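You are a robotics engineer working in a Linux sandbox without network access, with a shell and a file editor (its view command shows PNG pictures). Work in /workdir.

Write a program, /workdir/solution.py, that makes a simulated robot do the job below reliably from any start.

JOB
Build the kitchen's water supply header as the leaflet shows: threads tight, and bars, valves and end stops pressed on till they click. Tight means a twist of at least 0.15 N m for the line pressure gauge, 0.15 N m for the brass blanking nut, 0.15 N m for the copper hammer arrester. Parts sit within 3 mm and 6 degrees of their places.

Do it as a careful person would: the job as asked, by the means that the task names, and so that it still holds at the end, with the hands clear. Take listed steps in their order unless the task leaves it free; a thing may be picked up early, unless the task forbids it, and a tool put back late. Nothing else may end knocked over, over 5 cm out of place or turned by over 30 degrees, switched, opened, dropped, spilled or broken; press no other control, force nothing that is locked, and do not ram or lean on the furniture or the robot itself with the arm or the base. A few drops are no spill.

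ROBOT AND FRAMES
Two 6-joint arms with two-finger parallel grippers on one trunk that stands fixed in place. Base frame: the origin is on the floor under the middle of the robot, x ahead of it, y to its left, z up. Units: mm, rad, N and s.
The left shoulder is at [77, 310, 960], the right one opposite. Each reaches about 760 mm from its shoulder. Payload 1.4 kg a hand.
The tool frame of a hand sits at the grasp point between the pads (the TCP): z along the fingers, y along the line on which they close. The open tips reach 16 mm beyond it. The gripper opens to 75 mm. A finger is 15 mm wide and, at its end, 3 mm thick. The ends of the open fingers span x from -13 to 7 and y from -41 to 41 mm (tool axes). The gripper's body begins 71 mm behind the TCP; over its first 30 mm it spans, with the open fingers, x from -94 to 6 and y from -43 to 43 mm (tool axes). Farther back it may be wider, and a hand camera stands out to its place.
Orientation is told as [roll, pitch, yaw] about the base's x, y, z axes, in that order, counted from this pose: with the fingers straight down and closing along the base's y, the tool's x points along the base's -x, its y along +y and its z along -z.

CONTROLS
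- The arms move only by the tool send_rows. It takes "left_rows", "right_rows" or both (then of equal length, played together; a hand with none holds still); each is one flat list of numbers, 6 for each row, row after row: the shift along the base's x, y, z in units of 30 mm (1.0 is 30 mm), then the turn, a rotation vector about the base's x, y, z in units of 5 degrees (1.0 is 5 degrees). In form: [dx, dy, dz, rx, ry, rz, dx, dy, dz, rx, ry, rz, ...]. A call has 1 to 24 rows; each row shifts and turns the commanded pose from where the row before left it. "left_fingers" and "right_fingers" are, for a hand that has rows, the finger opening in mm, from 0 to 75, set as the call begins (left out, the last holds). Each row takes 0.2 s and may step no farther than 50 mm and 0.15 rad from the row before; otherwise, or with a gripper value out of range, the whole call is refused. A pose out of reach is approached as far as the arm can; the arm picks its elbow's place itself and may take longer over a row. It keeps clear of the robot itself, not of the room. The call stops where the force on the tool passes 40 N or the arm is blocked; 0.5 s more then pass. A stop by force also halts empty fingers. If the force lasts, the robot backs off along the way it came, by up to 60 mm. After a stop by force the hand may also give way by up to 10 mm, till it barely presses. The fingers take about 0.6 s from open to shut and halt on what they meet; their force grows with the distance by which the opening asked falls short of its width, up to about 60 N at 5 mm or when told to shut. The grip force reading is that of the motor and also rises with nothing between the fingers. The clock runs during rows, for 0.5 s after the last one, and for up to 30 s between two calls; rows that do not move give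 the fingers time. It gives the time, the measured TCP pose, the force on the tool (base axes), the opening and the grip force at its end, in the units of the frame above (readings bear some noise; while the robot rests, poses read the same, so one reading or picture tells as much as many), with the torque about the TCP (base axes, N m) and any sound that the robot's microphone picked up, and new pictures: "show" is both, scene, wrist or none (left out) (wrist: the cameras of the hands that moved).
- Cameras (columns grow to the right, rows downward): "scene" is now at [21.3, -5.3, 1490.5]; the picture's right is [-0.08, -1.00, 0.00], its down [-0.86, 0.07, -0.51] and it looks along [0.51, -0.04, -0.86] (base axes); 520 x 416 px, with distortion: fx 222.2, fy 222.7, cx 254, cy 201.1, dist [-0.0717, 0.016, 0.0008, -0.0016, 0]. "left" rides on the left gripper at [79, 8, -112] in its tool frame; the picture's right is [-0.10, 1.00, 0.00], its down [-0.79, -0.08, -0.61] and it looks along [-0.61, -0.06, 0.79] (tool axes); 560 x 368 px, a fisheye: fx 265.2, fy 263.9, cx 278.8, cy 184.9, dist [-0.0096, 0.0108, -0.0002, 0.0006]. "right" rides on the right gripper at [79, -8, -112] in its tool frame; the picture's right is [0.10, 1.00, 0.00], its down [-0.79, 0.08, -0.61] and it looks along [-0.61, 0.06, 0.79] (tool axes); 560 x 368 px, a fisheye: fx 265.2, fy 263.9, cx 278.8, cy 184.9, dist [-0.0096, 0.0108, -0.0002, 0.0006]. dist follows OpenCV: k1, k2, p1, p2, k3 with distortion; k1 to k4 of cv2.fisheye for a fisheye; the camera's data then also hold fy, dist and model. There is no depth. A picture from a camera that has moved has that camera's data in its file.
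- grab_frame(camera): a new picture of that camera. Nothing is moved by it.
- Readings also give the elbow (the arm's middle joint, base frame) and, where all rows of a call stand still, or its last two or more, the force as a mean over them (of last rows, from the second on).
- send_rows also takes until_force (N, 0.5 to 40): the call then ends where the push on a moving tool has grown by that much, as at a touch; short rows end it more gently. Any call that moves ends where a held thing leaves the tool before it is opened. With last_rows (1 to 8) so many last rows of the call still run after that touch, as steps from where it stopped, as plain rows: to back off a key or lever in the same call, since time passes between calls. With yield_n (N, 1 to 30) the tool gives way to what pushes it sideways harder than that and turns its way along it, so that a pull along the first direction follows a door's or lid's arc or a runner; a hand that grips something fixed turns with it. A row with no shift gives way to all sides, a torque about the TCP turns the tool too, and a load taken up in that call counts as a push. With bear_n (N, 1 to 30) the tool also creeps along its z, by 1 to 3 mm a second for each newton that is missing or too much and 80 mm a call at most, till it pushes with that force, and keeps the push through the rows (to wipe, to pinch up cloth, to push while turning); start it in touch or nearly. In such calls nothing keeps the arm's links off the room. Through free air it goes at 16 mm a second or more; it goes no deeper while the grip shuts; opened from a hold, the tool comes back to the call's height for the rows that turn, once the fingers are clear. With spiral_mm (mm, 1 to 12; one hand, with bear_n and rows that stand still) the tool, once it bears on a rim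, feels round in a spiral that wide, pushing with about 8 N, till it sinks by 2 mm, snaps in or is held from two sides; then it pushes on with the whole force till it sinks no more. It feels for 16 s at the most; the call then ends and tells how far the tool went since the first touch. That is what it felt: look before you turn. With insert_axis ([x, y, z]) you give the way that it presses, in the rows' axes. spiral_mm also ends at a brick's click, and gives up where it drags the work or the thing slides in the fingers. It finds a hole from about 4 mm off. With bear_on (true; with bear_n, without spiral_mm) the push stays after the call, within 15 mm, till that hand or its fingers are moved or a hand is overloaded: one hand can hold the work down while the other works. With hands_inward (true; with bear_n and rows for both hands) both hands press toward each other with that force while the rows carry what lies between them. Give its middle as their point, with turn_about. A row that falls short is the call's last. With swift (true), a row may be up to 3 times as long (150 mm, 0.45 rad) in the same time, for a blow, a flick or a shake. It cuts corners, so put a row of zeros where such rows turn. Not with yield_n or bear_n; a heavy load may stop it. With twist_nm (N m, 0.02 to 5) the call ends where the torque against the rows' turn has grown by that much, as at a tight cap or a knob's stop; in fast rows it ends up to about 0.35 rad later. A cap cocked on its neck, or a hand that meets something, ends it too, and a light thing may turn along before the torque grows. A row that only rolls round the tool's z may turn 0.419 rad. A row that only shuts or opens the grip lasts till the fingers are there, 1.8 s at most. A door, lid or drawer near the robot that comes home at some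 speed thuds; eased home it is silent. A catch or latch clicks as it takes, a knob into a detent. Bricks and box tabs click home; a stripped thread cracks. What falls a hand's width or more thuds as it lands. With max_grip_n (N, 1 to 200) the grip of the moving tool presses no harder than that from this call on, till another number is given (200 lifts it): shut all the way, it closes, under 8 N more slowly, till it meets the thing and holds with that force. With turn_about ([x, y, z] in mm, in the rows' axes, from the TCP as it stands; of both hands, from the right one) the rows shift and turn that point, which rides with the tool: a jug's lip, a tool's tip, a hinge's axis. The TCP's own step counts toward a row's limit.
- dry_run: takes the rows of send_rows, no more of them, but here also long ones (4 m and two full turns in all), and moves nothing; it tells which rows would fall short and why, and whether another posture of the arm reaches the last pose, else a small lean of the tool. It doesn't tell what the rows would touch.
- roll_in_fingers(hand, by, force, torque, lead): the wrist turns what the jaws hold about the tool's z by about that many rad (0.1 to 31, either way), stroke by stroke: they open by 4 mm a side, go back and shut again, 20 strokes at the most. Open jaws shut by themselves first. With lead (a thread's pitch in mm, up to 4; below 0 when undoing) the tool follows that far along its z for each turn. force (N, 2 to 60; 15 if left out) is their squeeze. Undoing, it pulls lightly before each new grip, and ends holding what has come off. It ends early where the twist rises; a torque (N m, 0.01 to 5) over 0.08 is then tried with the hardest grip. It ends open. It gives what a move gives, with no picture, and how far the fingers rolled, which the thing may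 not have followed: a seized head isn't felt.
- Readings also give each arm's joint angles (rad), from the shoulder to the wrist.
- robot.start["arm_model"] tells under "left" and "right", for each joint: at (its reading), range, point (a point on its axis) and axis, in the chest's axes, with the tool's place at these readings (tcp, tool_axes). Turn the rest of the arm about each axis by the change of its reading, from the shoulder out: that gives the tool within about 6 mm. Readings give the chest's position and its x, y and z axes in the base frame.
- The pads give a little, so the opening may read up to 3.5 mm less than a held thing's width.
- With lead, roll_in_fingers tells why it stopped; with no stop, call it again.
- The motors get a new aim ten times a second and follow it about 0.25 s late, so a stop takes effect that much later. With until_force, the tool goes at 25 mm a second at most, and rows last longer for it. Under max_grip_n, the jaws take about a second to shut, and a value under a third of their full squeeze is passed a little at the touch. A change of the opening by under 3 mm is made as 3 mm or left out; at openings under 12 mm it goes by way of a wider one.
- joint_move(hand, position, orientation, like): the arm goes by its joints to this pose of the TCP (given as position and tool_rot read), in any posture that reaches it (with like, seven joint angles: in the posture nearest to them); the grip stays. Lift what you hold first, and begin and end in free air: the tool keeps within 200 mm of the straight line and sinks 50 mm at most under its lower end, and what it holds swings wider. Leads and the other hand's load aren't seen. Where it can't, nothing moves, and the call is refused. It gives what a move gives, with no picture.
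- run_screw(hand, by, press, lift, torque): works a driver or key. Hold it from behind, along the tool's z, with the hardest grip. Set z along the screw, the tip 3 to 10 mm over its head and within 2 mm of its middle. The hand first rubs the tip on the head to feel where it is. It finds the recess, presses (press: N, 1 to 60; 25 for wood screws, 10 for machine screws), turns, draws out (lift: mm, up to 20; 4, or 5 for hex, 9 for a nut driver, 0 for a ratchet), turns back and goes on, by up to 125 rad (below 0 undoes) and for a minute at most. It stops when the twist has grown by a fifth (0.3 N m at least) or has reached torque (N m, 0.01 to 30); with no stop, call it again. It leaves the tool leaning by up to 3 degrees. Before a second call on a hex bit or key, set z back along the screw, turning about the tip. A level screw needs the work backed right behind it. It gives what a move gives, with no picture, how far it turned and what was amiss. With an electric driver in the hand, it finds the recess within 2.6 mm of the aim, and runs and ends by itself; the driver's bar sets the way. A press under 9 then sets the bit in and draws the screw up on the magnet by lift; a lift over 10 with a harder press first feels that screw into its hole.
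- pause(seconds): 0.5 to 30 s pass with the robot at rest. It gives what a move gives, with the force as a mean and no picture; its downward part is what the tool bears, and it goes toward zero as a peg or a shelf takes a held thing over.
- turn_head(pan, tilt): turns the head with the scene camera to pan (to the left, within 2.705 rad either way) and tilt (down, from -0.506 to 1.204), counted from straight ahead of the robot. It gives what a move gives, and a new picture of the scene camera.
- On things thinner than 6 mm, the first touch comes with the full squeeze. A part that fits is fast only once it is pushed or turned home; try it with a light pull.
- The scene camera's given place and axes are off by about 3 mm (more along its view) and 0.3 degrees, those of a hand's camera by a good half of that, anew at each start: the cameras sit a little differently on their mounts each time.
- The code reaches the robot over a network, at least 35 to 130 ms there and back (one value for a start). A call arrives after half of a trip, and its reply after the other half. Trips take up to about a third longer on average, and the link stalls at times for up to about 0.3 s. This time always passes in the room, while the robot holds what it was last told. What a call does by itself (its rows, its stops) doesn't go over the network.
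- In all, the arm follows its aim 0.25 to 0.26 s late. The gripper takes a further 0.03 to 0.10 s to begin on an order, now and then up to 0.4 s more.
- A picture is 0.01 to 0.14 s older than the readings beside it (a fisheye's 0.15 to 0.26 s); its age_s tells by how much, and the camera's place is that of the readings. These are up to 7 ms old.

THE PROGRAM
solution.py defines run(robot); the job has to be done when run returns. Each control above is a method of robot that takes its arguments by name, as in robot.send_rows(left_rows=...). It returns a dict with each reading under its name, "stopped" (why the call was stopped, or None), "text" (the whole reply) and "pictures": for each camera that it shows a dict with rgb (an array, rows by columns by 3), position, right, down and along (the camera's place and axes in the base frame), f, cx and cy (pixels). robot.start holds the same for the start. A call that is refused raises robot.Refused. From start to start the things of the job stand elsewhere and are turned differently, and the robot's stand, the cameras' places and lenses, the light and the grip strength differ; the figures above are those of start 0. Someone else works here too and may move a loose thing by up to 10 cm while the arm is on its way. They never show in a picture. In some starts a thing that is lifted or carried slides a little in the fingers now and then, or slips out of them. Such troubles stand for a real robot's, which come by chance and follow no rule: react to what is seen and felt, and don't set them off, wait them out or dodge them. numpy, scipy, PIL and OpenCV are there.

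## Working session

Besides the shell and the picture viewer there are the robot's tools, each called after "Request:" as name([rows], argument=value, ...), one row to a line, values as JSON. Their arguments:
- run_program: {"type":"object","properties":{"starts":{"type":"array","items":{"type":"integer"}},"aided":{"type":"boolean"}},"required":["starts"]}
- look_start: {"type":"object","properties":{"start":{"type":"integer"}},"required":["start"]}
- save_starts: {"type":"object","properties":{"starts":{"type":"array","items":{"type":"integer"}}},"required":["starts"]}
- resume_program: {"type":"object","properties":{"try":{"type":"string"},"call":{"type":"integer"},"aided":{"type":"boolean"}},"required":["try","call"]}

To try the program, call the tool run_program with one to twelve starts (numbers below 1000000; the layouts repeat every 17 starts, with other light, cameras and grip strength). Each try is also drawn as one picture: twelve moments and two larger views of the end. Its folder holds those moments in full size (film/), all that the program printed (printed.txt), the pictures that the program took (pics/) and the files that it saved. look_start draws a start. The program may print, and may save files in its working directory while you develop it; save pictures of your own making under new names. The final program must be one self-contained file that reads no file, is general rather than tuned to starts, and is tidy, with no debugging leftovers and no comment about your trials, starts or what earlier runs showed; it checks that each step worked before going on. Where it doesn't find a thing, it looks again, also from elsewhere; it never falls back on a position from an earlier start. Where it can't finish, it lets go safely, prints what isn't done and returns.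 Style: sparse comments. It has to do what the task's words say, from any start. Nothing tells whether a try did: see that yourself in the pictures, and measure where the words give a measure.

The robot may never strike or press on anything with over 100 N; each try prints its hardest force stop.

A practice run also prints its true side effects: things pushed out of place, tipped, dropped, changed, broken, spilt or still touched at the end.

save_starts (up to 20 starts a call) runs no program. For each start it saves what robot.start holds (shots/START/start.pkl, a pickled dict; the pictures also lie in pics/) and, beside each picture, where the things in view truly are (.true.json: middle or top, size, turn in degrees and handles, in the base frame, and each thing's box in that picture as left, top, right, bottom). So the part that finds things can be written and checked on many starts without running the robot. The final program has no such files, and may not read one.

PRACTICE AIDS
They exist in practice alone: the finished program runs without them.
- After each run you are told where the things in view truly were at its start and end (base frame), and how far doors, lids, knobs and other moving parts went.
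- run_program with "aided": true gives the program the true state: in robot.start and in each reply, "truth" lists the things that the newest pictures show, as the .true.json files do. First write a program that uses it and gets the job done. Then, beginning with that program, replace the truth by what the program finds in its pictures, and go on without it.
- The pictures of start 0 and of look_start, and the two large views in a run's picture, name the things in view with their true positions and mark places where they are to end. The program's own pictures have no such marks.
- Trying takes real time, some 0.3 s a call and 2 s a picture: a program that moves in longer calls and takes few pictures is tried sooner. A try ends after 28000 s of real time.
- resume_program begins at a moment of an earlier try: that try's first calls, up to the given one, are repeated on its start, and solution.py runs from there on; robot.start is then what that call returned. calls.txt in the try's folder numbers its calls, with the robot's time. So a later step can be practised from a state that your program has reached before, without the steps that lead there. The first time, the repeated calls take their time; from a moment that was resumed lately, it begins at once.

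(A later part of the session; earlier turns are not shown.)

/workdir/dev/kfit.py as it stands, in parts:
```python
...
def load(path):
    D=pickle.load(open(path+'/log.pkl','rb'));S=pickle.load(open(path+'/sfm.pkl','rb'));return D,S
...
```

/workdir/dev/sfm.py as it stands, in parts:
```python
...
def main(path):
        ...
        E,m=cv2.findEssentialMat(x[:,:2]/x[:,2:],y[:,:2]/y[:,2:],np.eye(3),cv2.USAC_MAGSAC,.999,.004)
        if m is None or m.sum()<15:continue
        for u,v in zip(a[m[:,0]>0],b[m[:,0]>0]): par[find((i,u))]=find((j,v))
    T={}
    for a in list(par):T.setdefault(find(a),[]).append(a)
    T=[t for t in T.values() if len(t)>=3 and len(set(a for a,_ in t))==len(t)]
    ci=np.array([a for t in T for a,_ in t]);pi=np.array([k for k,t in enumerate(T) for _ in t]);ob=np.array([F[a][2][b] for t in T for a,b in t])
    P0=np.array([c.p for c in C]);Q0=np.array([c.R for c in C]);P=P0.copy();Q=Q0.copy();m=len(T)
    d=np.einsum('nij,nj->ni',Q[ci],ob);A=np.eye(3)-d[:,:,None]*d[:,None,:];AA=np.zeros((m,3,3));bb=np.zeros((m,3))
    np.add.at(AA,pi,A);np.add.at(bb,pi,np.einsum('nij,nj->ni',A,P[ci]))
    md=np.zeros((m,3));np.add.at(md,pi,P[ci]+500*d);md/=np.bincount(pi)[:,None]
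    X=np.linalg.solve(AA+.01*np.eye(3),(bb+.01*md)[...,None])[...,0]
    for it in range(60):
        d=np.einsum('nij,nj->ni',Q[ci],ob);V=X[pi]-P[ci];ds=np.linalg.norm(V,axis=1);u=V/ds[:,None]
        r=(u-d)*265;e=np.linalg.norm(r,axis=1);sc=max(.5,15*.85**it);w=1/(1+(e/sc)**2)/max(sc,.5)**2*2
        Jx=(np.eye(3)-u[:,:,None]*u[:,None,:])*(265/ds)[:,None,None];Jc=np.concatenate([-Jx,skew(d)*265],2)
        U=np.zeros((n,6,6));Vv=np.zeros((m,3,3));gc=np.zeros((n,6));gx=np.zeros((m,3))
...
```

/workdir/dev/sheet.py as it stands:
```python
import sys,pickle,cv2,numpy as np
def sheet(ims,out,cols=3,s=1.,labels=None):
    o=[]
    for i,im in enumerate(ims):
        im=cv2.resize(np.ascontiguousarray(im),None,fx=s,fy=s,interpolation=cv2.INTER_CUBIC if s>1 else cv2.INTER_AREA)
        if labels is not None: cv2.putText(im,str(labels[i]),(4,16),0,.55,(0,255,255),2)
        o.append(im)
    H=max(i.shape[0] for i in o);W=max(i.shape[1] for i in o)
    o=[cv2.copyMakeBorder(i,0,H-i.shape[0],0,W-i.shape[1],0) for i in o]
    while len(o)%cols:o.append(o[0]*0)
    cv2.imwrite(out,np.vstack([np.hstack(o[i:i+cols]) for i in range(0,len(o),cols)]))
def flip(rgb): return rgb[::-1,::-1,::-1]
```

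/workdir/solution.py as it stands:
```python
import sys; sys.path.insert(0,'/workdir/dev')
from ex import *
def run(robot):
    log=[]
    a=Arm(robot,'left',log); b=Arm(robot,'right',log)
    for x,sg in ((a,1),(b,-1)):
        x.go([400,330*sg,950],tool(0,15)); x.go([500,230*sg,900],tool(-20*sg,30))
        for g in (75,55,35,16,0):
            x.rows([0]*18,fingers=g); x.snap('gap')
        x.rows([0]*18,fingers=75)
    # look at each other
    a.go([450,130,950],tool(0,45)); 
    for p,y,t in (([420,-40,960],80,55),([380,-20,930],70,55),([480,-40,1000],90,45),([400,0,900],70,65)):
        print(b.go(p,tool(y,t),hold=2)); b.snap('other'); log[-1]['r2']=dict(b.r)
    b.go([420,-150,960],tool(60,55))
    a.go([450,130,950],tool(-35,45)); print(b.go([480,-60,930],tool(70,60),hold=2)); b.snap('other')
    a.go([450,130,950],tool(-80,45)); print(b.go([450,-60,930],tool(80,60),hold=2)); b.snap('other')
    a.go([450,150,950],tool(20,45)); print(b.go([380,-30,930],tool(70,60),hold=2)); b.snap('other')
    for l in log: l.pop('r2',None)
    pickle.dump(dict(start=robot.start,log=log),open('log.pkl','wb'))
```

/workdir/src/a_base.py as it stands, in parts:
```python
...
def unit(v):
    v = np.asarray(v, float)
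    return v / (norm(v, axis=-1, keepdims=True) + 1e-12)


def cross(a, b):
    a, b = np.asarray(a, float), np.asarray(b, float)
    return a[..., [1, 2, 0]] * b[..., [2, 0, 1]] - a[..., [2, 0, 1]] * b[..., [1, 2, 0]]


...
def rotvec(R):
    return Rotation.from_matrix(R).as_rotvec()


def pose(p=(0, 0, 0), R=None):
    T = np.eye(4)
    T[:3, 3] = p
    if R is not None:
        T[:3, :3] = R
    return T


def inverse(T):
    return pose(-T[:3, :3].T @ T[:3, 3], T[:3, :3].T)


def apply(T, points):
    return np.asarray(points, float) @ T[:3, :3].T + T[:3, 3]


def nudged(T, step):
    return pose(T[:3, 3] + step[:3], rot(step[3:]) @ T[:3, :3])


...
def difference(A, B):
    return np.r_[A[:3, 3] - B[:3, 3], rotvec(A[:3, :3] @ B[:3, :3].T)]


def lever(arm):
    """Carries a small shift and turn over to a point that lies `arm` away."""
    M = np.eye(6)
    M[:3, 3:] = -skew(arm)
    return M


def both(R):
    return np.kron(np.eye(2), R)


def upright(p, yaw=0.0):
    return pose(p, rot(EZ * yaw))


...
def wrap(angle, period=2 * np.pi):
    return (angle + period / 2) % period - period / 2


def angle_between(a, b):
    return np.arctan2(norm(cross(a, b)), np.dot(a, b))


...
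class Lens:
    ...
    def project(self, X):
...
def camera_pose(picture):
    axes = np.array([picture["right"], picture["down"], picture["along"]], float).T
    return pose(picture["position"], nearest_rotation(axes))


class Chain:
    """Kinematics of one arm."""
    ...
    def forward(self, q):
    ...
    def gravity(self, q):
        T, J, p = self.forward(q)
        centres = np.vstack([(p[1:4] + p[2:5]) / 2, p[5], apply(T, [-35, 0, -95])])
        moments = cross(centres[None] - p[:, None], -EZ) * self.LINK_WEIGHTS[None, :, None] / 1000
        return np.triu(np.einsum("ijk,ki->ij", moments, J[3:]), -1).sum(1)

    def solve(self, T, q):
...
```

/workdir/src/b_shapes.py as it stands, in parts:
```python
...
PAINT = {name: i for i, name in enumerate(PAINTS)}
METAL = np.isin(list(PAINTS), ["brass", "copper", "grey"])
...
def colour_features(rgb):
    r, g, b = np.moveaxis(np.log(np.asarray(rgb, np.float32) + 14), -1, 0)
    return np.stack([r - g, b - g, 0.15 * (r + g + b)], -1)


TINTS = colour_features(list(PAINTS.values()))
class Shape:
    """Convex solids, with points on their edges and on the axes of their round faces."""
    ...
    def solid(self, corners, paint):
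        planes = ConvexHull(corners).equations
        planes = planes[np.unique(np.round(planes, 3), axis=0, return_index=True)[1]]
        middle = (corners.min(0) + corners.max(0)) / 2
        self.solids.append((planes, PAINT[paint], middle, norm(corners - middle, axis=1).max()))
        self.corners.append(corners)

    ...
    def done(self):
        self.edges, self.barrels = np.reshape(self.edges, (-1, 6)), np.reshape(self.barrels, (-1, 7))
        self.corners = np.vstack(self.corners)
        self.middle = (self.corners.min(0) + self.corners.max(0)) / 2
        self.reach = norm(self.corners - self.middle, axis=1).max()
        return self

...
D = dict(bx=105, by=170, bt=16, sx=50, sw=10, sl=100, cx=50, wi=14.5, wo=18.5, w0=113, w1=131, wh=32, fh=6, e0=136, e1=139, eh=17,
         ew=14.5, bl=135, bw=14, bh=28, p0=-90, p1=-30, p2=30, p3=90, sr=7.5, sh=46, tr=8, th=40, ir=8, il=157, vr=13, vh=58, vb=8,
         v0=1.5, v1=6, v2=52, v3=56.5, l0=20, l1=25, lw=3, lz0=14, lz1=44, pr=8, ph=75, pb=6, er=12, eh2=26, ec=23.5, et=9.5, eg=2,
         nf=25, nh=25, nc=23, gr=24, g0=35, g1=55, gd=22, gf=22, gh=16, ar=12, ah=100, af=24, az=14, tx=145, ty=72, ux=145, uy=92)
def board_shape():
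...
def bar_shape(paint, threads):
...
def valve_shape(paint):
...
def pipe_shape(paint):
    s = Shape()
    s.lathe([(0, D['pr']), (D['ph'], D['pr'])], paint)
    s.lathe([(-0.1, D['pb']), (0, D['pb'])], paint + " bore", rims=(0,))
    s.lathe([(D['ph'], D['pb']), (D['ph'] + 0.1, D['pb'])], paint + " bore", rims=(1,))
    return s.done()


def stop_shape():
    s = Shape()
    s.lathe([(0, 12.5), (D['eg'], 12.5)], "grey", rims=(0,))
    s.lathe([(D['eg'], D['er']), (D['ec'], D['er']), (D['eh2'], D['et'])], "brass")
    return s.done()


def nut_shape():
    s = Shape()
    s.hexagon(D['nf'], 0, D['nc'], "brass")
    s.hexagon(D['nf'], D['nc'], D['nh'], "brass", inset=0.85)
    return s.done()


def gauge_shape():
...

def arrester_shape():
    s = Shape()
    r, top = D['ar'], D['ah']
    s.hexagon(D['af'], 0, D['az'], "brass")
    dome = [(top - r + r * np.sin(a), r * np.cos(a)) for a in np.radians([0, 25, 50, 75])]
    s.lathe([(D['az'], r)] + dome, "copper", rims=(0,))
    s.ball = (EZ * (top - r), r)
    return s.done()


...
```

View /workdir/v/a.png

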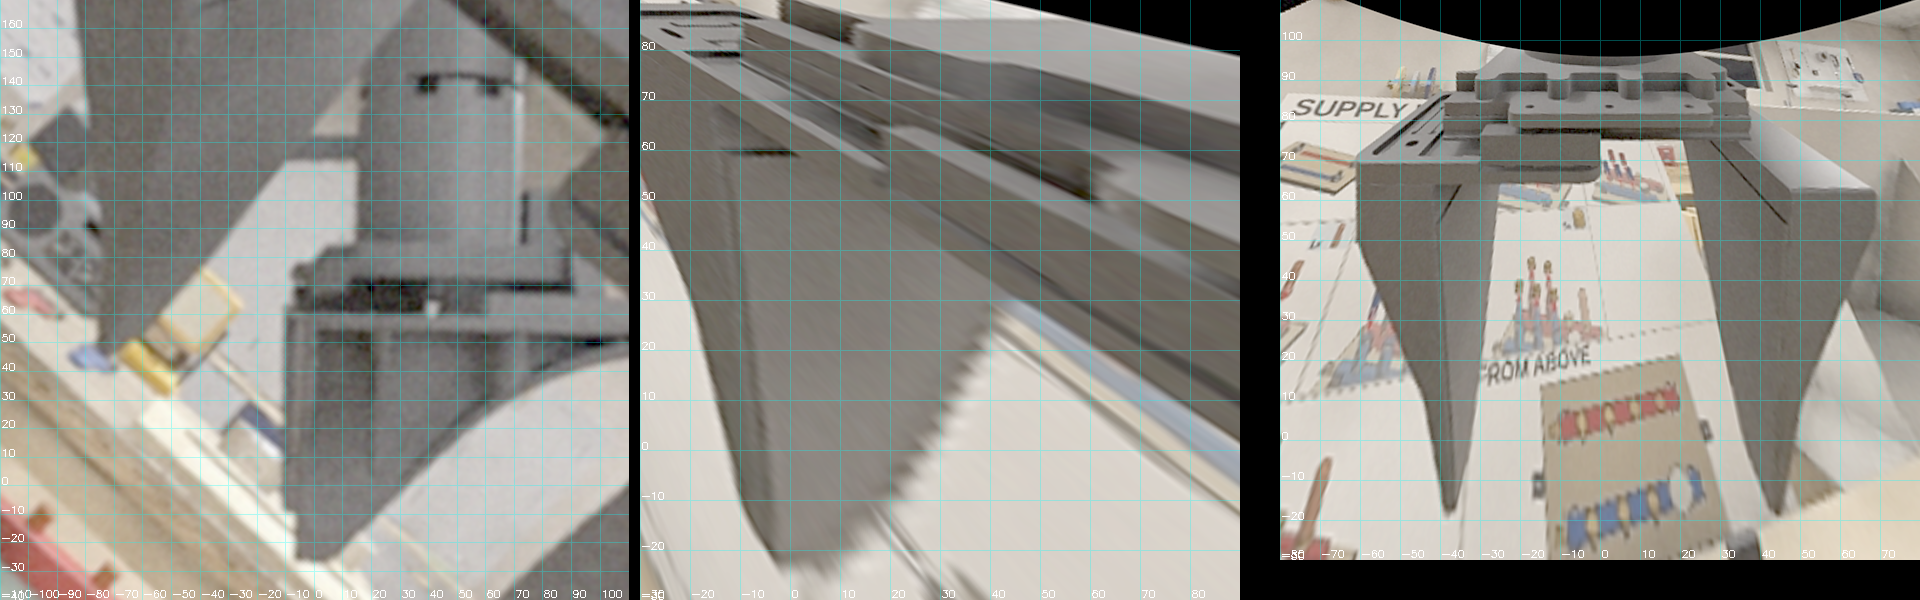

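```bash
cd /workdir/src; cat >> b_shapes.py <<'E'


D.update(fx=5, fz=17, ft=2.5, fm=6.5, fk=-10, fo=18, fb=-12, fz2=17, fc=-42, fi=0.0, fj=0.0)


def finger_shape(side):
    s = Shape()
    flip = np.array([1, side, 1.0])
    tip = np.array([[D['fx'], 0, D['fz']], [D['fx'], D['ft'], D['fz']], [D['fb'], D['fj'], D['fz2']], [D['fb'], D['ft'], D['fz2']]])
    knee = np.array([[6, 0, D['fk']], [6, D['fm'], D['fk']], [-30, 1, D['fk']], [-30, 5, D['fk']]])
    waist = np.array([[6, 2, -40], [6, D['fo'], -40], [-52, 2, -40], [-52, 14, -40]])
    s.solid(np.vstack([tip, knee]) * flip, "black")
    s.solid(np.vstack([knee, waist]) * flip, "black")
    for a, b in ((tip[1], knee[1]), (knee[1], waist[1]), (tip[2], [D['fc'], D['fi'], -25])):
        s.line(a * flip, b * flip, 2.0)
    s.edges += [np.r_[(tip[0] + tip[1]) / 2 * flip + k * EY, EY] for k in (-0.5, -0.2, 0.2, 0.5)]
    return s.done()


def hand_shape(gap):
    """The hand with some room to spare, for what it hides in a picture."""
    s = Shape()
    for side in (1, -1):
        y = gap / 2
        tip = [[x, y + t, 19] for x in (6, -13) for t in (-0.8, 3.5)]
        root = [[x, y + t, z] for x in (10, -72) for t in (-0.8, 30) for z in (-50, -72)]
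        s.solid(np.array(tip + root) * [1, side, 1], "black")
    s.solid(np.array(list(itertools.product((12, -94), (-50, 50), (-62, -160)))), "black")
    return s.done()
E
cat > c_world.py <<'E'
# ---------------------------------------------------------------- seeing

def spd_inverse(M):
    scale = 1 / np.sqrt(np.diag(M))
    scale = scale[:, None] * scale[None]
    return np.linalg.inv(M * scale) * scale


def spread(mm, degrees):
    return np.diag(np.r_[np.broadcast_to(mm, 3), np.broadcast_to(degrees, 3) * DEG] ** 2)


def sample(image, uv):
    flat = uv.reshape(-1, uv.shape[-2], 2).astype(np.float32)
    out = cv2.remap(image, flat, None, cv2.INTER_LINEAR, borderMode=cv2.BORDER_REPLICATE)
    return out.reshape(uv.shape[:-1] + (-1,))


class Angles:
    """Six uncertain joint angles."""

    def __init__(self, value=np.zeros(6)):
        self.value = value

    def move(self, step):
        self.value = self.value + step


class Frame:
    """An uncertain pose."""

    def __init__(self, T):
        self.value = T

    def move(self, step):
        self.value = nudged(self.value, step)


class Stance:
    """An arm at rest: its readings, and how the true joints differ from them."""

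    def __init__(self, arm, q, gap, slack):
        self.arm, self.q, self.gap, self.slack = arm, q, gap, slack
        self.known = None

    def carry(self, frame):
        """Pose of a frame that rides on the tool, and its slopes against each unknown."""
        q = self.q + self.arm.offsets.value + self.slack.value
        if self.known is None or (self.known[0] != q).any():
            self.known = (q, *self.arm.chain.forward(q))
        _, tool, J, _ = self.known
        T = tool @ frame.value
        J = lever(T[:3, 3] - tool[:3, 3]) @ J
        return T, [(self.arm.offsets, J), (self.slack, J), (frame, both(tool[:3, :3]))]

    def tool(self):
        return self.carry(Frame(np.eye(4)))[0]


class Thing:
    def __init__(self, kind, colour, shape, frame=None, holder=None):
        self.kind, self.colour, self.shape, self.frame, self.holder = kind, colour, shape, frame, holder
        self.name = f"{colour} {kind}".strip()

    @property
    def T(self):
        return self.holder.stance.carry(self.frame)[0] if self.holder else self.frame.value

    @property
    def p(self):
        return self.T[:3, 3]


class Shot:
    def __init__(self, picture, mount, arm, stances):
        self.lens, self.mount, self.arm, self.stances = Lens(picture), mount, arm, stances
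        self.rgb = np.asarray(picture["rgb"])[..., :3].astype(np.float32)
        self.tints = colour_features(self.rgb)
        self.blurs = {}

    def camera(self):
        if self.arm:
            return self.stances[self.arm].carry(self.mount)
        return self.mount.value, [(self.mount, np.eye(6))]

    def relative(self, frame, holder):
        """Pose of a frame as the camera sees it, and its slopes against each unknown."""
        C, camera_slopes = self.camera()
        T, slopes = self.stances[holder].carry(frame) if holder else (frame.value, [(frame, np.eye(6))])
        turn = both(C[:3, :3].T)
        back = -turn @ lever(T[:3, 3] - C[:3, 3])
        return inverse(C) @ T, [(u, turn @ J) for u, J in slopes] + [(u, back @ J) for u, J in camera_slopes]

    def blurred(self, sigma):
        if sigma not in self.blurs:
            self.blurs[sigma] = cv2.GaussianBlur(self.tints, (0, 0), sigma)
        return self.blurs[sigma]

    def shows(self, uv, margin=4):
        size = np.array(self.rgb.shape[1::-1])
        inside = ((uv > margin) & (uv < size - 1 - margin)).all(-1)
        return inside & (norm(uv - size / 2, axis=-1) < 0.51 * size[0]) if self.lens.fisheye else inside


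class Outline:
    """The edges of a thing that a shot should show, with the paints on their two sides."""

    def __init__(self, shot, thing, scenery, reach=1.5):
        self.shot, self.thing = shot, thing
        self.T, self.slopes = shot.relative(thing.frame, thing.holder)
        points, along = thing.shape.outline(inverse(self.T)[:3, 3])
        X = apply(self.T, points)
        uv = shot.lens.project(X)
        keep = shot.shows(uv) & (X[:, 2] > 5)
        X, uv, along = X[keep], uv[keep], along[keep] @ self.T[:3, :3].T
        optics = shot.lens.slopes(X)
        along = np.einsum("nij,nj->ni", optics, along)
        normal = unit(along) @ np.array([[0, 1], [-1, 0]])
        rays = np.vstack([unit(X), shot.lens.rays(np.vstack([uv - reach * normal, uv + reach * normal]))])
        own, paint = self.cast(thing.shape, self.T, rays)
        depth, clear = own.copy(), np.ones(len(rays), bool)
        far = np.tile(norm(X, axis=1), 3)
        toward = unit(apply(self.T, thing.shape.middle))
        cone = np.arccos(np.clip(rays @ toward, -1, 1)).max(initial=0)
        for other, shape, T in scenery:
            middle = apply(T, shape.middle)
            if other is thing or (norm(middle) > shape.reach and
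                                  angle_between(middle, toward) > cone + np.arcsin(shape.reach / norm(middle))):
                continue
            t, colour = self.cast(shape, T, rays)
            paint, depth = np.where(t < depth, colour, paint), np.minimum(t, depth)
            clear &= t > far - 2.5
        paint = np.where(paint < 0, PAINT["bench"], paint).reshape(3, -1)
        mine = (np.isfinite(own) & (own <= depth)).reshape(3, -1)
        free = (own > far - 1.2).reshape(3, -1)[0] & (mine[1] | mine[2])
        telling = (paint[1] != paint[2]) | METAL[paint[1]]
        keep = free & telling & clear.reshape(3, -1).all(0) & (norm(along, axis=1) * far[:len(X)] > 0.15 * shot.lens.f[0])
        cells = np.c_[np.floor(uv / 2), np.floor(wrap(np.arctan2(*normal.T), np.pi) / 0.8)]
        first = np.flatnonzero(keep)[np.unique(cells[keep], axis=0, return_index=True)[1]]
        self.X, self.uv, self.normal, self.paints = X[first], uv[first], normal[first], paint[1:, first]
        self.outward = (mine[1] * 1.0 - mine[2])[first]
        self.contrast = TINTS[self.paints[1]] - TINTS[self.paints[0]]
        self.shiny = METAL[self.paints].any(0)
        self.optics = np.concatenate([optics[first], cross((self.X - self.T[:3, 3])[:, None], optics[first])], 2)
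        self.J = np.einsum("ni,nij->nj", self.normal, self.optics)

    @staticmethod
    def cast(shape, T, rays):
        return shape.cast(inverse(T)[:3, 3], rays @ T[:3, :3])

    def agreement(self, step):
        """How well colour steps across the edges match the expected ones, from 0 to 1."""
        want, size = norm(self.contrast, axis=1) + 1e-6, norm(step, axis=-1) + 1e-6
        along = (step * self.contrast).sum(-1) / want
        match = np.clip(2.5 * along / (want + 0.15), 0, 1) * np.clip(2 * along / size - 0.6, 0, 1)
        return np.maximum(match, np.where(self.shiny, 0.45, 0.08) * np.clip(size / 0.3, 0, 1))

    def scores(self, twists, width):
        pick = self.uv + np.einsum("nij,kj->kni", self.optics, twists)
        image = self.shot.blurred(0.45 * width)
        step = sample(image, pick + width * self.normal) - sample(image, pick - width * self.normal)
        return self.agreement(step).sum(1)

    def find_edges(self, span):
        offsets = np.arange(-span - 2, span + 2.01, 0.5)
        line = self.uv + offsets[:, None, None] * self.normal
        aside = self.normal[:, ::-1] * [1, -1]
        rgb = sum(sample(self.shot.rgb, line + k * aside) for k in (-1, 0, 1)) / 3
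        rgb = cv2.GaussianBlur(rgb, (1, 5), sigmaX=0, sigmaY=1.0)
        sharp, tint = norm(rgb[2:] - rgb[:-2], axis=2), colour_features(rgb)
        before, here, after = sharp[2:-4], sharp[3:-3], sharp[4:-2]
        weight = self.agreement(tint[7:-1] - tint[1:-7]) * (here > before) * (here >= after) * np.clip(here / 6, 0, 1)
        weight *= np.sqrt(here / (cv2.dilate(here, np.ones((9, 1), np.uint8)) + 1e-6))
        place = offsets[4:-4, None] + 0.25 * (before - after) / np.minimum(before - 2 * here + after, -1e-6)
        best = np.argsort(-weight, axis=0)[:3]
        self.found, self.weight = np.take_along_axis(place, best, 0), np.take_along_axis(weight, best, 0)

    def pull(self, twist, doubt):
        """Normal equations for the thing's pose, from the edges found near the outline after this twist."""
        variance = 0.3 ** 2 + doubt
        off = self.found - self.J @ twist
        likely = self.weight * np.exp(-0.5 * off ** 2 / (variance + 0.35 ** 2))
        share = likely / (likely.sum(0) + 0.12)
        self.held = share.sum(0)
        off = (share * off).sum(0) / (self.held + 1e-9)
        w = self.held / variance
        # Blur widens a whole outline and shading shifts it; such errors don't average out along it.
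        A = np.c_[self.J, 0.2 * self.outward, 0.12 * self.normal, off]
        M = A.T @ (A * w[:, None])
        M = M - M[:, 6:9] @ np.linalg.solve(M[6:9, 6:9] + np.eye(3), M[6:9])
        return M[:6, :6], M[:6, 9]


class Sighting:
    def __init__(self, outline, twist):
        self.shot, self.thing = outline.shot, outline.thing
        self.frame, self.holder = self.thing.frame, self.thing.holder
        self.T = nudged(outline.T, twist)
        self.H, self.g = outline.pull(twist, 0)
        self.count, self.held = len(outline.uv), outline.held.sum()


def quality(sightings):
    return sum(s.held for s in sightings) / (sum(s.count for s in sightings) + 4)


class World:
    """A joint estimate of the arms' errors, the cameras' mounts and the poses of all things."""

    def __init__(self):
        self.unknowns, self.things, self.sightings = [], [], []
        self.info, self.away, self.covariance = np.zeros((0, 0)), np.zeros(0), None
        self.random = np.random.default_rng(0)

    def rows(self, unknowns):
        return np.concatenate([6 * self.unknowns.index(u) + np.arange(6) for u in unknowns])

    def add(self, unknown, noise, links=()):
        """Takes in an unknown that is a sum of linked ones and of this noise."""
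        self.unknowns.append(unknown)
        self.info, self.away = np.pad(self.info, (0, 6)), np.pad(self.away, (0, 6))
        rows = self.rows([unknown] + [u for u, _ in links])
        A = np.hstack([np.eye(6)] + [-M for _, M in links])
        np.add.at(self.info, np.ix_(rows, rows), A.T @ spd_inverse(noise) @ A)
        self.away[-6:] = -A @ self.away[rows]
        self.covariance = None
        return unknown

    def normal_equations(self):
        H, g = self.info.copy(), -self.info @ self.away
        for s in self.sightings:
            T, slopes = s.shot.relative(s.frame, s.holder)
            rows, G = self.rows([u for u, _ in slopes]), np.hstack([J for _, J in slopes])
            np.add.at(H, np.ix_(rows, rows), G.T @ s.H @ G)
            np.add.at(g, rows, G.T @ (s.g - s.H @ difference(T, s.T)))
        return H, g

    def relax(self, rounds=2):
        for _ in range(rounds):
            H, g = self.normal_equations()
            self.covariance = spd_inverse(H)
            step = self.covariance @ g
            self.away = self.away + step
            for unknown, part in zip(self.unknowns, step.reshape(-1, 6)):
                unknown.move(part)

    def doubt(self, unknowns):
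        if self.covariance is None:
            self.covariance = spd_inverse(self.normal_equations()[0])
        rows = self.rows(unknowns)
        return self.covariance[np.ix_(rows, rows)]

    def settle(self, needed):
        """Folds the sightings into the estimate and forgets the unknowns that are no longer needed."""
        needed = [u for u in self.unknowns if u in needed]
        self.covariance = self.doubt(needed)
        self.unknowns, self.sightings = needed, []
        self.info, self.away = spd_inverse(self.covariance), np.zeros(6 * len(needed))

    def scenery(self, shot, also=()):
        to_camera = inverse(shot.camera()[0])
        items = [(t, t.shape, shot.relative(t.frame, t.holder)[0]) for t in dict.fromkeys([*self.things, *also])]
        return items + [(None, stance.arm.cover(stance.gap), to_camera @ stance.tool()) for stance in shot.stances.values()]

    def outlines(self, shots, things, reach=1.5, least=5):
        found = []
        for shot in shots:
            scenery = self.scenery(shot, things)
            for thing, shape, T in scenery:
                middle = apply(T, shape.middle)
                if thing in things and (norm(middle) < 2 * shape.reach or middle[2] > 0 and shot.shows(
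                        shot.lens.project(middle), -shot.lens.f[0] * shape.reach / norm(middle))):
                    outline = Outline(shot, thing, scenery, reach)
                    if len(outline.uv) >= least:
                        found.append(outline)
        return found

    @staticmethod
    def gains(outline, unknowns):
        G = np.zeros((6, len(unknowns), 6))
        for u, J in outline.slopes:
            G[:, unknowns.index(u)] += J
        return G.reshape(6, -1)

    def match(self, shots, things, widths=(), rounds=2):
        """Fits the things' outlines to the shots, after a search at these blurs. Leaves the estimate as it was."""
        unknowns = list(dict.fromkeys(u for s in shots for t in things for u, _ in s.relative(t.frame, t.holder)[1]))
        values = [u.value for u in unknowns]
        covariance = self.doubt(unknowns)
        info, moved, sightings = spd_inverse(covariance), np.zeros(len(covariance)), []

        def advance(step):
            moved[:] += step
            for u, part in zip(unknowns, step.reshape(-1, 6)):
                u.move(part)

        for width in widths:
            outlines = self.outlines(shots, things, min(width, 2.0))
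            if outlines:
                step, covariance = self.search(outlines, unknowns, covariance, info, moved, width)
                advance(step)
        for turn in range(rounds):
            outlines = self.outlines(shots, things)
            gains = [self.gains(o, unknowns) for o in outlines]
            doubts = [np.minimum(np.einsum("ni,ij,nj->n", o.J, G @ covariance @ G.T, o.J), 9 / 9 ** turn)
                      for o, G in zip(outlines, gains)]
            for o, doubt in zip(outlines, doubts):
                o.find_edges(np.clip(np.ceil(2.5 * np.sqrt(doubt.max())), 3, 7))
            step = np.zeros(len(moved))
            for cooling in (1, 1, 0.4, 0.15, 0.05, 0, 0)[3 * (turn > 0):]:
                H, g = info.copy(), -info @ (moved + step)
                for o, G, doubt in zip(outlines, gains, doubts):
                    own_H, own_g = o.pull(G @ step, cooling * doubt)
                    H, g = H + G.T @ own_H @ G, g + G.T @ own_g
                step += spd_inverse(H) @ g
            sightings = [Sighting(o, G @ step) for o, G in zip(outlines, gains)]
            advance(step)
        for u, value in zip(unknowns, values):
            u.value = value
        return sightings

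    def search(self, outlines, unknowns, covariance, info, moved, width):
        """Tries many poses within the doubt, and narrows it around the best."""
        gains = [self.gains(o, unknowns) for o in outlines]
        root = np.linalg.cholesky(covariance)
        seen = sum(root.T @ G.T @ o.J.T @ o.J @ G @ root for o, G in zip(outlines, gains))
        count = sum(len(o.uv) for o in outlines)
        sizes, ways = np.linalg.eigh(seen / count)
        sizes, ways = np.sqrt(np.maximum(sizes, 1e-9)) / width, root @ ways
        wide = sizes > 0.25
        best, scale = np.zeros(wide.sum()), np.ones(wide.sum())
        for tries in (int(np.clip(60 * np.prod(1 + 2 * sizes[wide]), 100, 4000)), 200) if wide.any() else ():
            z = best + self.random.normal(size=(tries, len(best))) * scale * (np.arange(tries) > 0)[:, None]
            steps = z @ ways[:, wide].T
            score = sum(o.scores(steps @ G.T, width) for o, G in zip(outlines, gains)) / count
            score -= 0.004 * np.einsum("ki,ki->k", (moved + steps) @ info, moved + steps)
            best, scale = z[score.argmax()], np.minimum(1, 0.5 / sizes[wide])
        narrow = ways * np.minimum(1, 0.7 / sizes)
        return ways[:, wide] @ best, narrow @ narrow.T

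    def accept(self, sightings):
        self.sightings += sightings
        self.relax()
E
cd /workdir; cat > dev/core.py <<'E'
import os,glob
os.environ.setdefault('OMP_NUM_THREADS','1');os.environ.setdefault('OPENBLAS_NUM_THREADS','1')
for _f in sorted(glob.glob('/workdir/src/*.py')): exec(compile(open(_f).read(),_f,'exec'))
import pickle,time
np.set_printoptions(precision=2,suppress=True,linewidth=200)
cv2.setNumThreads(1)
def draw(w,shot,things=None,s=2,crop=None):
    im=cv2.resize(np.ascontiguousarray((255*(np.asarray(shot.rgb,np.float32)[...,::-1]/255)**.8).astype(np.uint8)),None,fx=s,fy=s,interpolation=cv2.INTER_CUBIC)
    for o in w.outlines([shot],things or w.things):
        o.find_edges(3);o.pull(np.zeros(6),0)
        for uv,h in zip(o.uv,o.held):
            cv2.circle(im,tuple(np.round(((uv+.5)*s-.5)*16).astype(int)),16 if s>2 else 12,(0,255,0) if h>.5 else (255,0,255),-1,cv2.LINE_AA,4)
    if shot.arm: im=im[::-1,::-1]
    if crop: im=im[crop[1]*s:crop[3]*s,crop[0]*s:crop[2]*s]
    return np.ascontiguousarray(im)
E
cat > dev/t1.py <<'E'
from core import *
from sheet import sheet
class A:
    def __init__(s,w,start,side):
        s.chain=Chain(start,side);s.side=side
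        s.nominal=inverse(s.chain.tool)@camera_pose(start['pictures'][side])
        s.offsets=w.add(Angles(),np.diag((np.array([1.5,.6,.6,2.5,2,2.5])*DEG)**2))
        s.mount=w.add(Frame(s.nominal),spread(2,.2));s.q=s.chain.zero;s.play=np.zeros(6);s.w=w;s.c={}
    def cover(s,g):
        g=round(g)
        if g not in s.c:s.c[g]=hand_shape(g)
        return s.c[g]
    def at(s,pic,gap):
        q,_=s.chain.solve(camera_pose(pic)@inverse(s.nominal),s.q)
        P=np.array([.11,0,0,0,.05,0])*DEG;s.play=np.clip(s.play-(q-s.q),-P,P);s.q=q
        s.stance=Stance(s,q+s.play+s.chain.gravity(q)*np.array([0,.045,.07,.15,.15,0])*DEG,gap,s.w.add(Angles(),np.diag((np.array([.06,.04,.04,.08,.06,.1])*DEG)**2)))
        return s.stance
def truth_things(w,tr,sig=.3):
    for t in tr:
        n=t['name'];c=np.array(t['centre']);y=t['yaw']*DEG;col=n.split()[0]
        if t['tilt']:continue
        if 'bar' in n: th=Thing('bar',col,bar_shape(col,(2,3) if col=='red' else (3,)));T=upright([*c[:2],750],y)@pose([11,0,0])
        elif 'valve' in n: th=Thing('valve',col,valve_shape(col));T=upright([*c[:2],750],y-np.pi/2)@pose([-6,0,0])
        elif 'pipe' in n: th=Thing('pipe',col,pipe_shape(col));T=upright([*c[:2],750],y)
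        else: th=Thing('stop','',stop_shape());T=upright([*c[:2],750],y)
        th.frame=w.add(Frame(T),spread([sig,sig,.5],[.1,.1,.5]));w.things.append(th)
def build(path,boardp,verbose=True):
    import json
    Dd=pickle.load(open(path+'/log.pkl','rb'));st=Dd['start'];w=World()
    arms={h:A(w,st,h) for h in('left','right')}
    n=path.split('start')[-1];truth_things(w,json.load(open(f'/workdir/shots/{n}/pics/000_scene.true.json'))['things'],1.)
    b=Thing('board','',board_shape(),w.add(Frame(upright([*boardp,756])),spread([8,8,1],[.05,.05,2])));w.things.append(b)
    shots=[]
    order=[14,8,50,59]+[i for i in range(len(Dd['log'])) if i not in (14,8,50,59)]
    for l in Dd['log']:
        a=arms[l['h']];shots.append(Shot(l['pic'],a.mount,a,{a:a.at(l['pic'],75)}))
    for k,i in enumerate(order):
        t0=time.time();sh=shots[i]
        if k<4:
            S=w.match([sh],[b],(6,3,1.5));w.accept(S)
            S=w.match([sh],w.things[:-1],(3,1.5))
        else: S=w.match([sh],w.things)
        S=[s for s in S if s.held>.3*s.count];t1=time.time()
        if k<8 or k%6==0:w.accept(S)
        else:w.sightings+=S
        if verbose and k%8==0:print(i,len(S),round(quality(S),2),round(t1-t0,2),round(time.time()-t1,2))
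    w.relax()
    return w,arms,shots
if __name__=='__main__':
    w,arms,shots=build('../runs/004_start0',(532,0))
    for a in arms.values():print(a.offsets.value/DEG,difference(a.mount.value,a.nominal)*[1,1,1,57,57,57])
    for t in w.things:print(t.name,t.p,rotvec(t.T[:3,:3])/DEG)
    sheet([draw(w,shots[i],crop=(60,130,500,368)) for i in (1,14,35,39)],'../v/a.png',2)
E
cd dev; python3 t1.py
```

```text
14 6 0.67 1.3 0.04
4 11 0.61 0.11 0.0
13 4 0.62 0.05 0.0
22 3 0.58 0.04 0.15
30 9 0.62 0.11 0.0
38 6 0.62 0.07 0.0
46 9 0.61 0.1 0.3
55 11 0.61 0.09 0.0
64 4 0.58 0.04 0.0
[-0.5   0.24 -1.3   2.28  0.33  1.13] [-4.44  2.92  2.53 -0.04  0.13 -0.08]
[ 0.61 -0.55 -0.11 -0.2   0.9   1.19] [-0.59 -0.44 -4.08 -0.34 -0.02  0.02]
red pipe [ 366.86 -224.45  750.  ] [ -0.15   0.01 -91.  ]
red pipe [ 535.12 -225.59  750.27] [ -0.1    0.17 -90.98]
blue pipe [ 422.8  -225.03  750.78] [ -0.05   0.19 -91.  ]
blue pipe [ 591.29 -225.96  750.55] [ -0.03   0.11 -90.99]
blue pipe [ 478.95 -225.33  750.42] [ -0.09   0.16 -91.  ]
red bar [466.79 425.6  750.12] [-0.08  0.3   5.93]
stop [360.22 271.05 750.34] [ -0.03  -0.   -84.  ]
red valve [ 534.67 -291.64  749.5 ] [ -0.06   0.35 -90.45]
stop [528.   288.89 749.74] [  0.6    0.07 -83.97]
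blue bar [ 488.09 -363.85  749.74] [-0.02  0.31 -0.43]
blue valve [ 422.38 -291.11  749.98] [ -0.08   0.16 -90.59]
stop [416.15 277.24 750.08] [  0.26   0.13 -84.  ]
blue valve [ 590.87 -292.12  749.26] [ -0.06   0.26 -90.42]
stop [583.98 294.48 749.58] [  0.67  -0.21 -83.92]
blue valve [ 478.51 -291.25  749.7 ] [ -0.04   0.36 -91.2 ]
board [536.06   2.37 757.37] [-0.    0.1   0.38]
```

View /workdir/v/a.png

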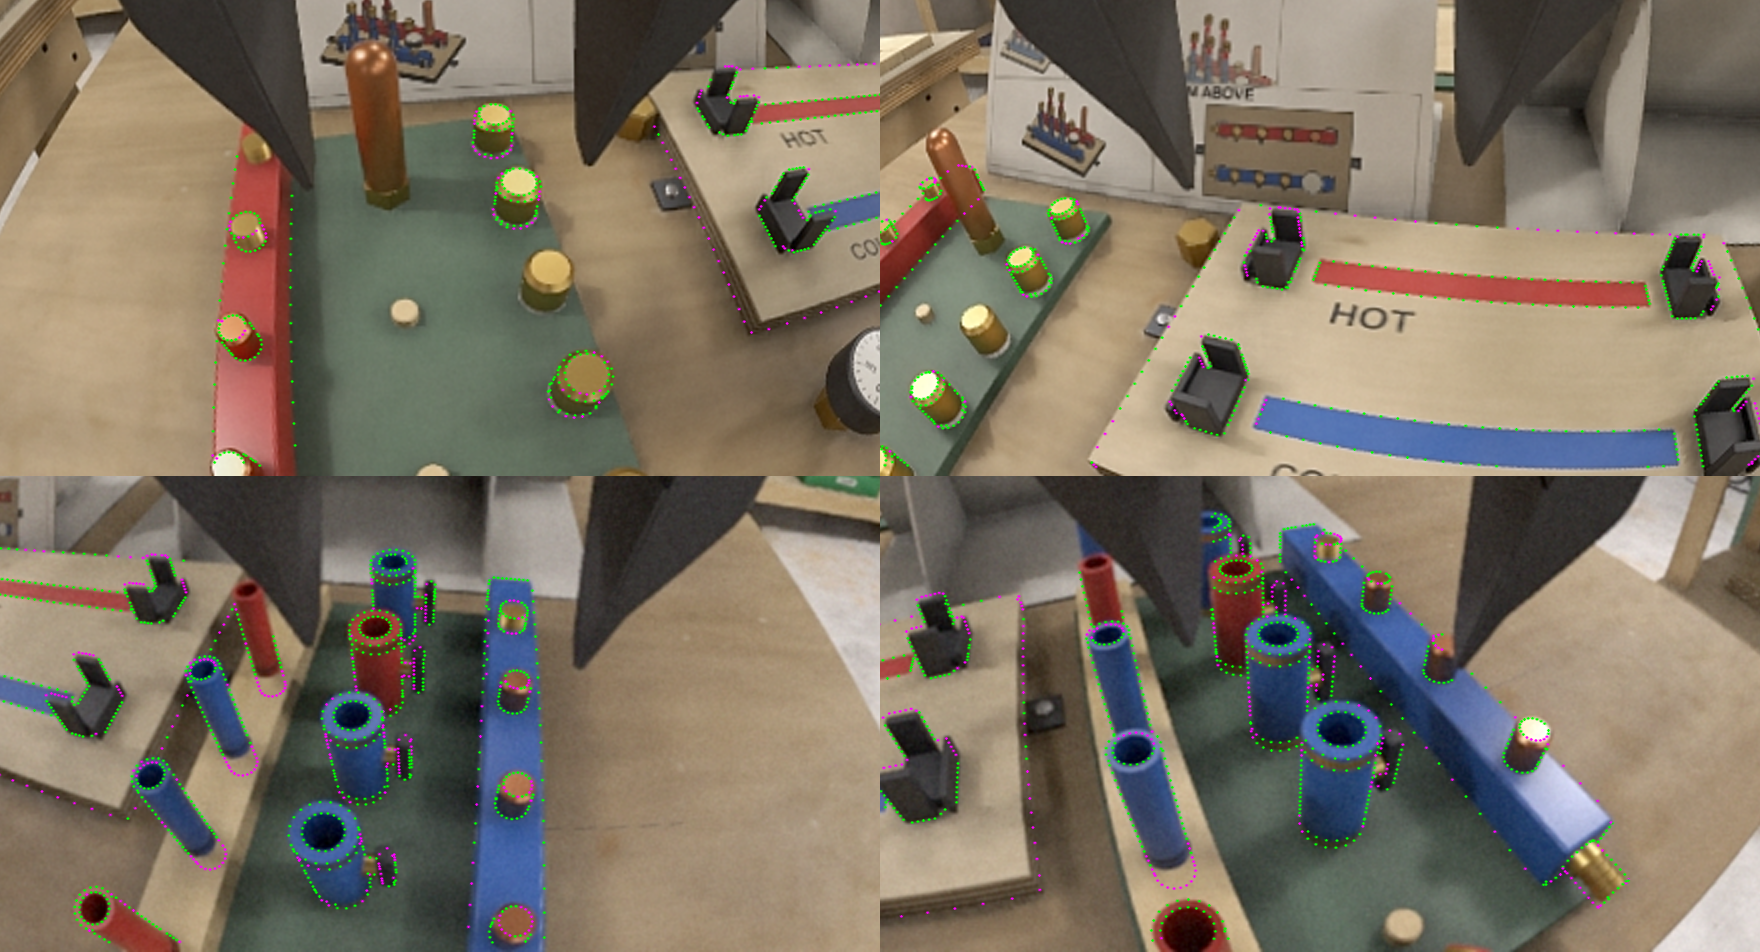

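```bash
cd /workdir
cd dev; cat > ba.py <<'E'
from t1 import *
import scipy.linalg as sl
MK={'board':lambda t:board_shape(),'bar':lambda t:bar_shape(t.colour,(2,3) if t.colour=='red' else (3,)),'valve':lambda t:valve_shape(t.colour),'pipe':lambda t:pipe_shape(t.colour),'stop':lambda t:stop_shape(),'nut':lambda t:nut_shape(),'gauge':lambda t:gauge_shape(),'arrester':lambda t:arrester_shape()}
def extras(w,shots,dims,dsig,kin=True,lens=True):
    arms=list(dict.fromkeys(s.arm for s in shots));nd=len(dims);per=6*6+5;N=6*len(w.unknowns);n=N+nd+per*len(arms)
    alt={}
    for t in w.things:
        k=(t.kind,t.colour)
        if k in alt:continue
        alt[k]=[]
        base=MK[t.kind](t)
        for d in dims:
            D[d]+=2e-3;s2=MK[t.kind](t);D[d]-=2e-3
            alt[k].append(None if s2.edges.shape!=base.edges.shape or s2.barrels.shape!=base.barrels.shape or (np.array_equal(s2.edges,base.edges) and np.array_equal(s2.barrels,base.barrels)) else s2)
    H=np.zeros((n,n));g=np.zeros(n);H[:N,:N]=w.info;g[:N]=-w.info@w.away;res=[]
    for o in w.outlines(shots,w.things):
        o.find_edges(3);o.pull(np.zeros(6),0.05)
        if o.held.sum()<.3*len(o.uv):continue
        lik=o.weight*np.exp(-.5*o.found**2/.3);sh=lik/(lik.sum(0)+.12);off=(sh*o.found).sum(0)/(sh.sum(0)+1e-9);wt=sh.sum(0)/.09
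        res.append((o.thing.kind,o.shot.arm.side,np.sqrt((wt*off**2).sum()/wt.sum())))
        eye=inverse(o.T)[:3,3];P0=apply(o.T,o.thing.shape.outline(eye)[0]);idx=((P0[None]-o.X[:,None])**2).sum(2).argmin(1)
        cols=list(w.rows([u for u,_ in o.slopes]));A=[o.J@J for _,J in o.slopes]
        for j,s2 in enumerate(alt[o.thing.kind,o.thing.colour]):
            if s2 is not None: cols.append(N+j);A.append(((apply(o.T,s2.outline(eye)[0][idx])-o.X)/2e-3*o.J[:,:3]).sum(1)[:,None])
        a=o.shot.arm;b0=N+nd+per*arms.index(a);st=o.shot.stances[a];C=o.shot.camera()[0];Tw=C@o.T
        q=st.q+a.offsets.value;ch=a.chain;R=np.eye(3);_,_,pts=ch.forward(q)
        for i in range(6):
            Rl=R if i else np.eye(3)
            A.append(o.J@(-both(C[:3,:3].T)@lever(Tw[:3,3]-pts[i])@both(Rl)));cols+=list(b0+6*i+np.arange(6))
            R=rot(R@ch.axes[i]*(q[i]-ch.zero[i]))@R
        m=(o.uv-o.shot.lens.c);r2=((m/o.shot.lens.f)**2).sum(1)
        A.append(np.c_[(o.normal*m).sum(1)/100,(o.normal*m*[1,-1]).sum(1)/100,o.normal,(o.normal*m).sum(1)*r2/100]);cols+=list(b0+36+np.arange(5))
        A=np.c_[.2*o.outward,.12*o.normal,np.hstack(A),off];M=A.T@(A*wt[:,None]);M=M[3:,3:]-M[3:,:3]@np.linalg.solve(M[:3,:3]+np.eye(3),M[:3,3:])
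        np.add.at(H,np.ix_(cols,cols),M[:-1,:-1]);np.add.at(g,cols,M[:-1,-1])
    def solve(base=1e-3,link=1e-3,len_=1e-3):
        sg=np.r_[dsig,np.tile(np.r_[[3*base]*3,[.3*DEG*base]*3,np.tile([1.*link]*3+[.2*DEG*link]*3,5),np.array([1,.3,2,2,1])*len_],len(arms))]
        HH=H.copy();HH[N:,N:]+=np.diag(1/sg**2);Cv=spd_inverse(HH);x=Cv@g
        ev=g@x-np.linalg.slogdet(HH)[1]-2*np.log(sg).sum()
        return x,np.sqrt(np.diag(Cv)),ev
    return solve,N,nd,per,arms,res
if __name__=='__main__':
    run=sys.argv[1] if 0 else None
    for path,bp in (('../runs/004_start0',(532,0)),('../runs/004_start14',(585,50))):
        w,arms,shots=build(path,bp,False)
        dims=[k for k in D if k in 'bx by bt sx sw sl cx wi wo w0 w1 wh fh e0 e1 eh ew bl bw bh p0 p1 p2 p3 sr sh tr th ir il vr vb v0 v1 v2 v3 l0 l1 lw lz0 lz1 pr pb er ec et eg'.split()]
        solve,N,nd,per,al,res=extras(w,shots,dims,np.full(len(dims),1.))
        for kw in ({},dict(base=1),dict(link=1),dict(len_=1),dict(base=1,len_=1),dict(base=1,link=1),dict(base=1,link=1,len_=1)):
            x,s,ev=solve(**kw);print(kw,round(ev,1))
        for i,a in enumerate(al):
            y=x[N+nd+per*i:][:per];print(y[:36].reshape(6,6)*[1,1,1,57,57,57],y[36:],s[N+nd+per*i+36:][:5])
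            print('off',(a.offsets.value+x[w.rows([a.offsets])])/DEG,'mount',(difference(a.mount.value,a.nominal)+x[w.rows([a.mount])])*[1,1,1,57,57,57])
        print(' '.join(f'{d}={D[d]+x[N+j]:.1f}' for j,d in enumerate(dims)))
E
time python3 ba.py
```

```text
{} 10462.6
{'base': 1} 10972.1
{'link': 1} 10683.9
{'len_': 1} 10465.5
{'base': 1, 'len_': 1} 10949.9
{'base': 1, 'link': 1} 10953.6
{'base': 1, 'link': 1, 'len_': 1} 10938.7
[[ 7.78  0.31 -3.93 -0.14 -0.41  0.  ]
 [-0.91 -0.47 -0.44  0.02 -0.01 -0.  ]
 [ 0.12  0.12  0.14 -0.03 -0.07  0.04]
 [ 0.08  0.09  0.38 -0.09 -0.03  0.01]
 [ 0.15  0.13  0.38 -0.03  0.03 -0.03]
 [ 0.32 -0.16 -0.37  0.1  -0.18  0.01]] [-0.08  0.01  0.43 -0.24 -0.05] [0.04 0.02 0.22 0.14 0.02]
off [-0.01 -0.14 -0.47  2.19  0.47  1.21] mount [-3.75  2.63  1.65 -0.14  0.23 -0.07]
[[-0.11  0.35 -2.08 -0.04 -0.58  0.01]
 [-0.97  0.45 -0.23 -0.15  0.08  0.01]
 [-0.12 -0.18  0.5  -0.01 -0.01 -0.12]
 [ 0.15 -0.38  0.07  0.08 -0.07  0.01]
 [ 0.12 -0.36  0.85  0.02  0.03 -0.08]
 [ 0.46  0.1   0.57 -0.03 -0.02 -0.01]] [-0.   -0.   -0.32  0.28  0.01] [0.04 0.01 0.24 0.14 0.01]
off [ 0.32 -0.15 -0.22 -0.18  0.67  1.33] mount [-0.22  0.06 -2.49 -0.24  0.06  0.01]
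bx=104.7 by=169.9 bt=16.0 sx=50.0 sw=9.8 sl=100.0 cx=50.1 wi=14.8 wo=18.8 w0=112.6 w1=130.1 wh=30.5 fh=6.7 e0=135.3 e1=138.9 eh=15.9 ew=14.7 bl=134.6 bw=13.5 bh=27.8 p0=-89.7 p1=-29.6 p2=30.4 p3=90.4 sr=7.7 sh=45.6 tr=7.6 th=39.2 ir=7.3 il=156.5 vr=13.0 vb=7.7 v0=1.5 v1=6.2 v2=51.9 v3=56.5 l0=18.9 l1=24.7 lw=2.9 lz0=13.4 lz1=44.3 pr=7.7 pb=5.6 er=12.3 ec=22.9 et=9.5 eg=3.6
{} 9423.1
{'base': 1} 10078.5
{'link': 1} 9654.4
{'len_': 1} 9454.3
{'base': 1, 'len_': 1} 10126.4
{'base': 1, 'link': 1} 10337.8
{'base': 1, 'link': 1, 'len_': 1} 10368.6
[[ 0.31  3.56 -2.5  -0.   -1.1  -0.  ]
 [ 0.01  0.07 -0.28 -0.02 -0.01 -0.  ]
 [ 0.01  0.07  0.47 -0.05 -0.03  0.07]
 [ 0.7   0.53  0.09 -0.06 -0.05  0.06]
 [ 0.11  0.13  0.69 -0.02  0.02  0.19]
 [-0.37  0.83  0.66  0.11 -0.21  0.01]] [ 0.02 -0.02  0.93  0.83  0.06] [0.04 0.01 0.21 0.15 0.01]
off [ 0.1   0.15 -0.01  0.01 -0.06  3.58] mount [-1.55  1.11 -2.35 -0.24 -0.07 -0.05]
[[ 9.15  3.17  0.44  0.16 -0.62 -0.03]
 [ 0.15 -0.45  0.05 -0.03  0.17 -0.01]
 [ 0.81 -0.87 -3.32 -0.1  -0.11  0.  ]
 [-2.21  1.06  0.57  0.04 -0.1  -0.03]
 [ 0.27 -0.53  0.59 -0.01 -0.01  0.07]
 [-0.4  -1.58  0.08 -0.13 -0.26  0.07]] [ 0.02 -0.02 -0.37  0.39  0.08] [0.04 0.02 0.27 0.16 0.02]
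off [-0.66  1.27 -1.72  5.18 -1.46 -3.95] mount [-2.58  1.02  3.15 -0.01  0.04 -0.04]
bx=104.6 by=169.9 bt=16.0 sx=50.1 sw=9.9 sl=100.0 cx=50.1 wi=15.0 wo=18.7 w0=112.6 w1=130.3 wh=30.5 fh=6.3 e0=135.2 e1=138.9 eh=15.4 ew=14.8 bl=134.4 bw=13.3 bh=27.8 p0=-89.6 p1=-29.6 p2=30.4 p3=90.4 sr=7.7 sh=45.7 tr=7.6 th=39.2 ir=7.5 il=156.2 vr=13.0 vb=7.7 v0=1.5 v1=6.1 v2=51.9 v3=56.5 l0=19.1 l1=25.0 lw=2.9 lz0=13.6 lz1=44.1 pr=7.8 pb=5.6 er=12.2 ec=22.9 et=9.5 eg=3.2
real	0m40.577s
user	0m38.302s
sys	0m1.978s
```

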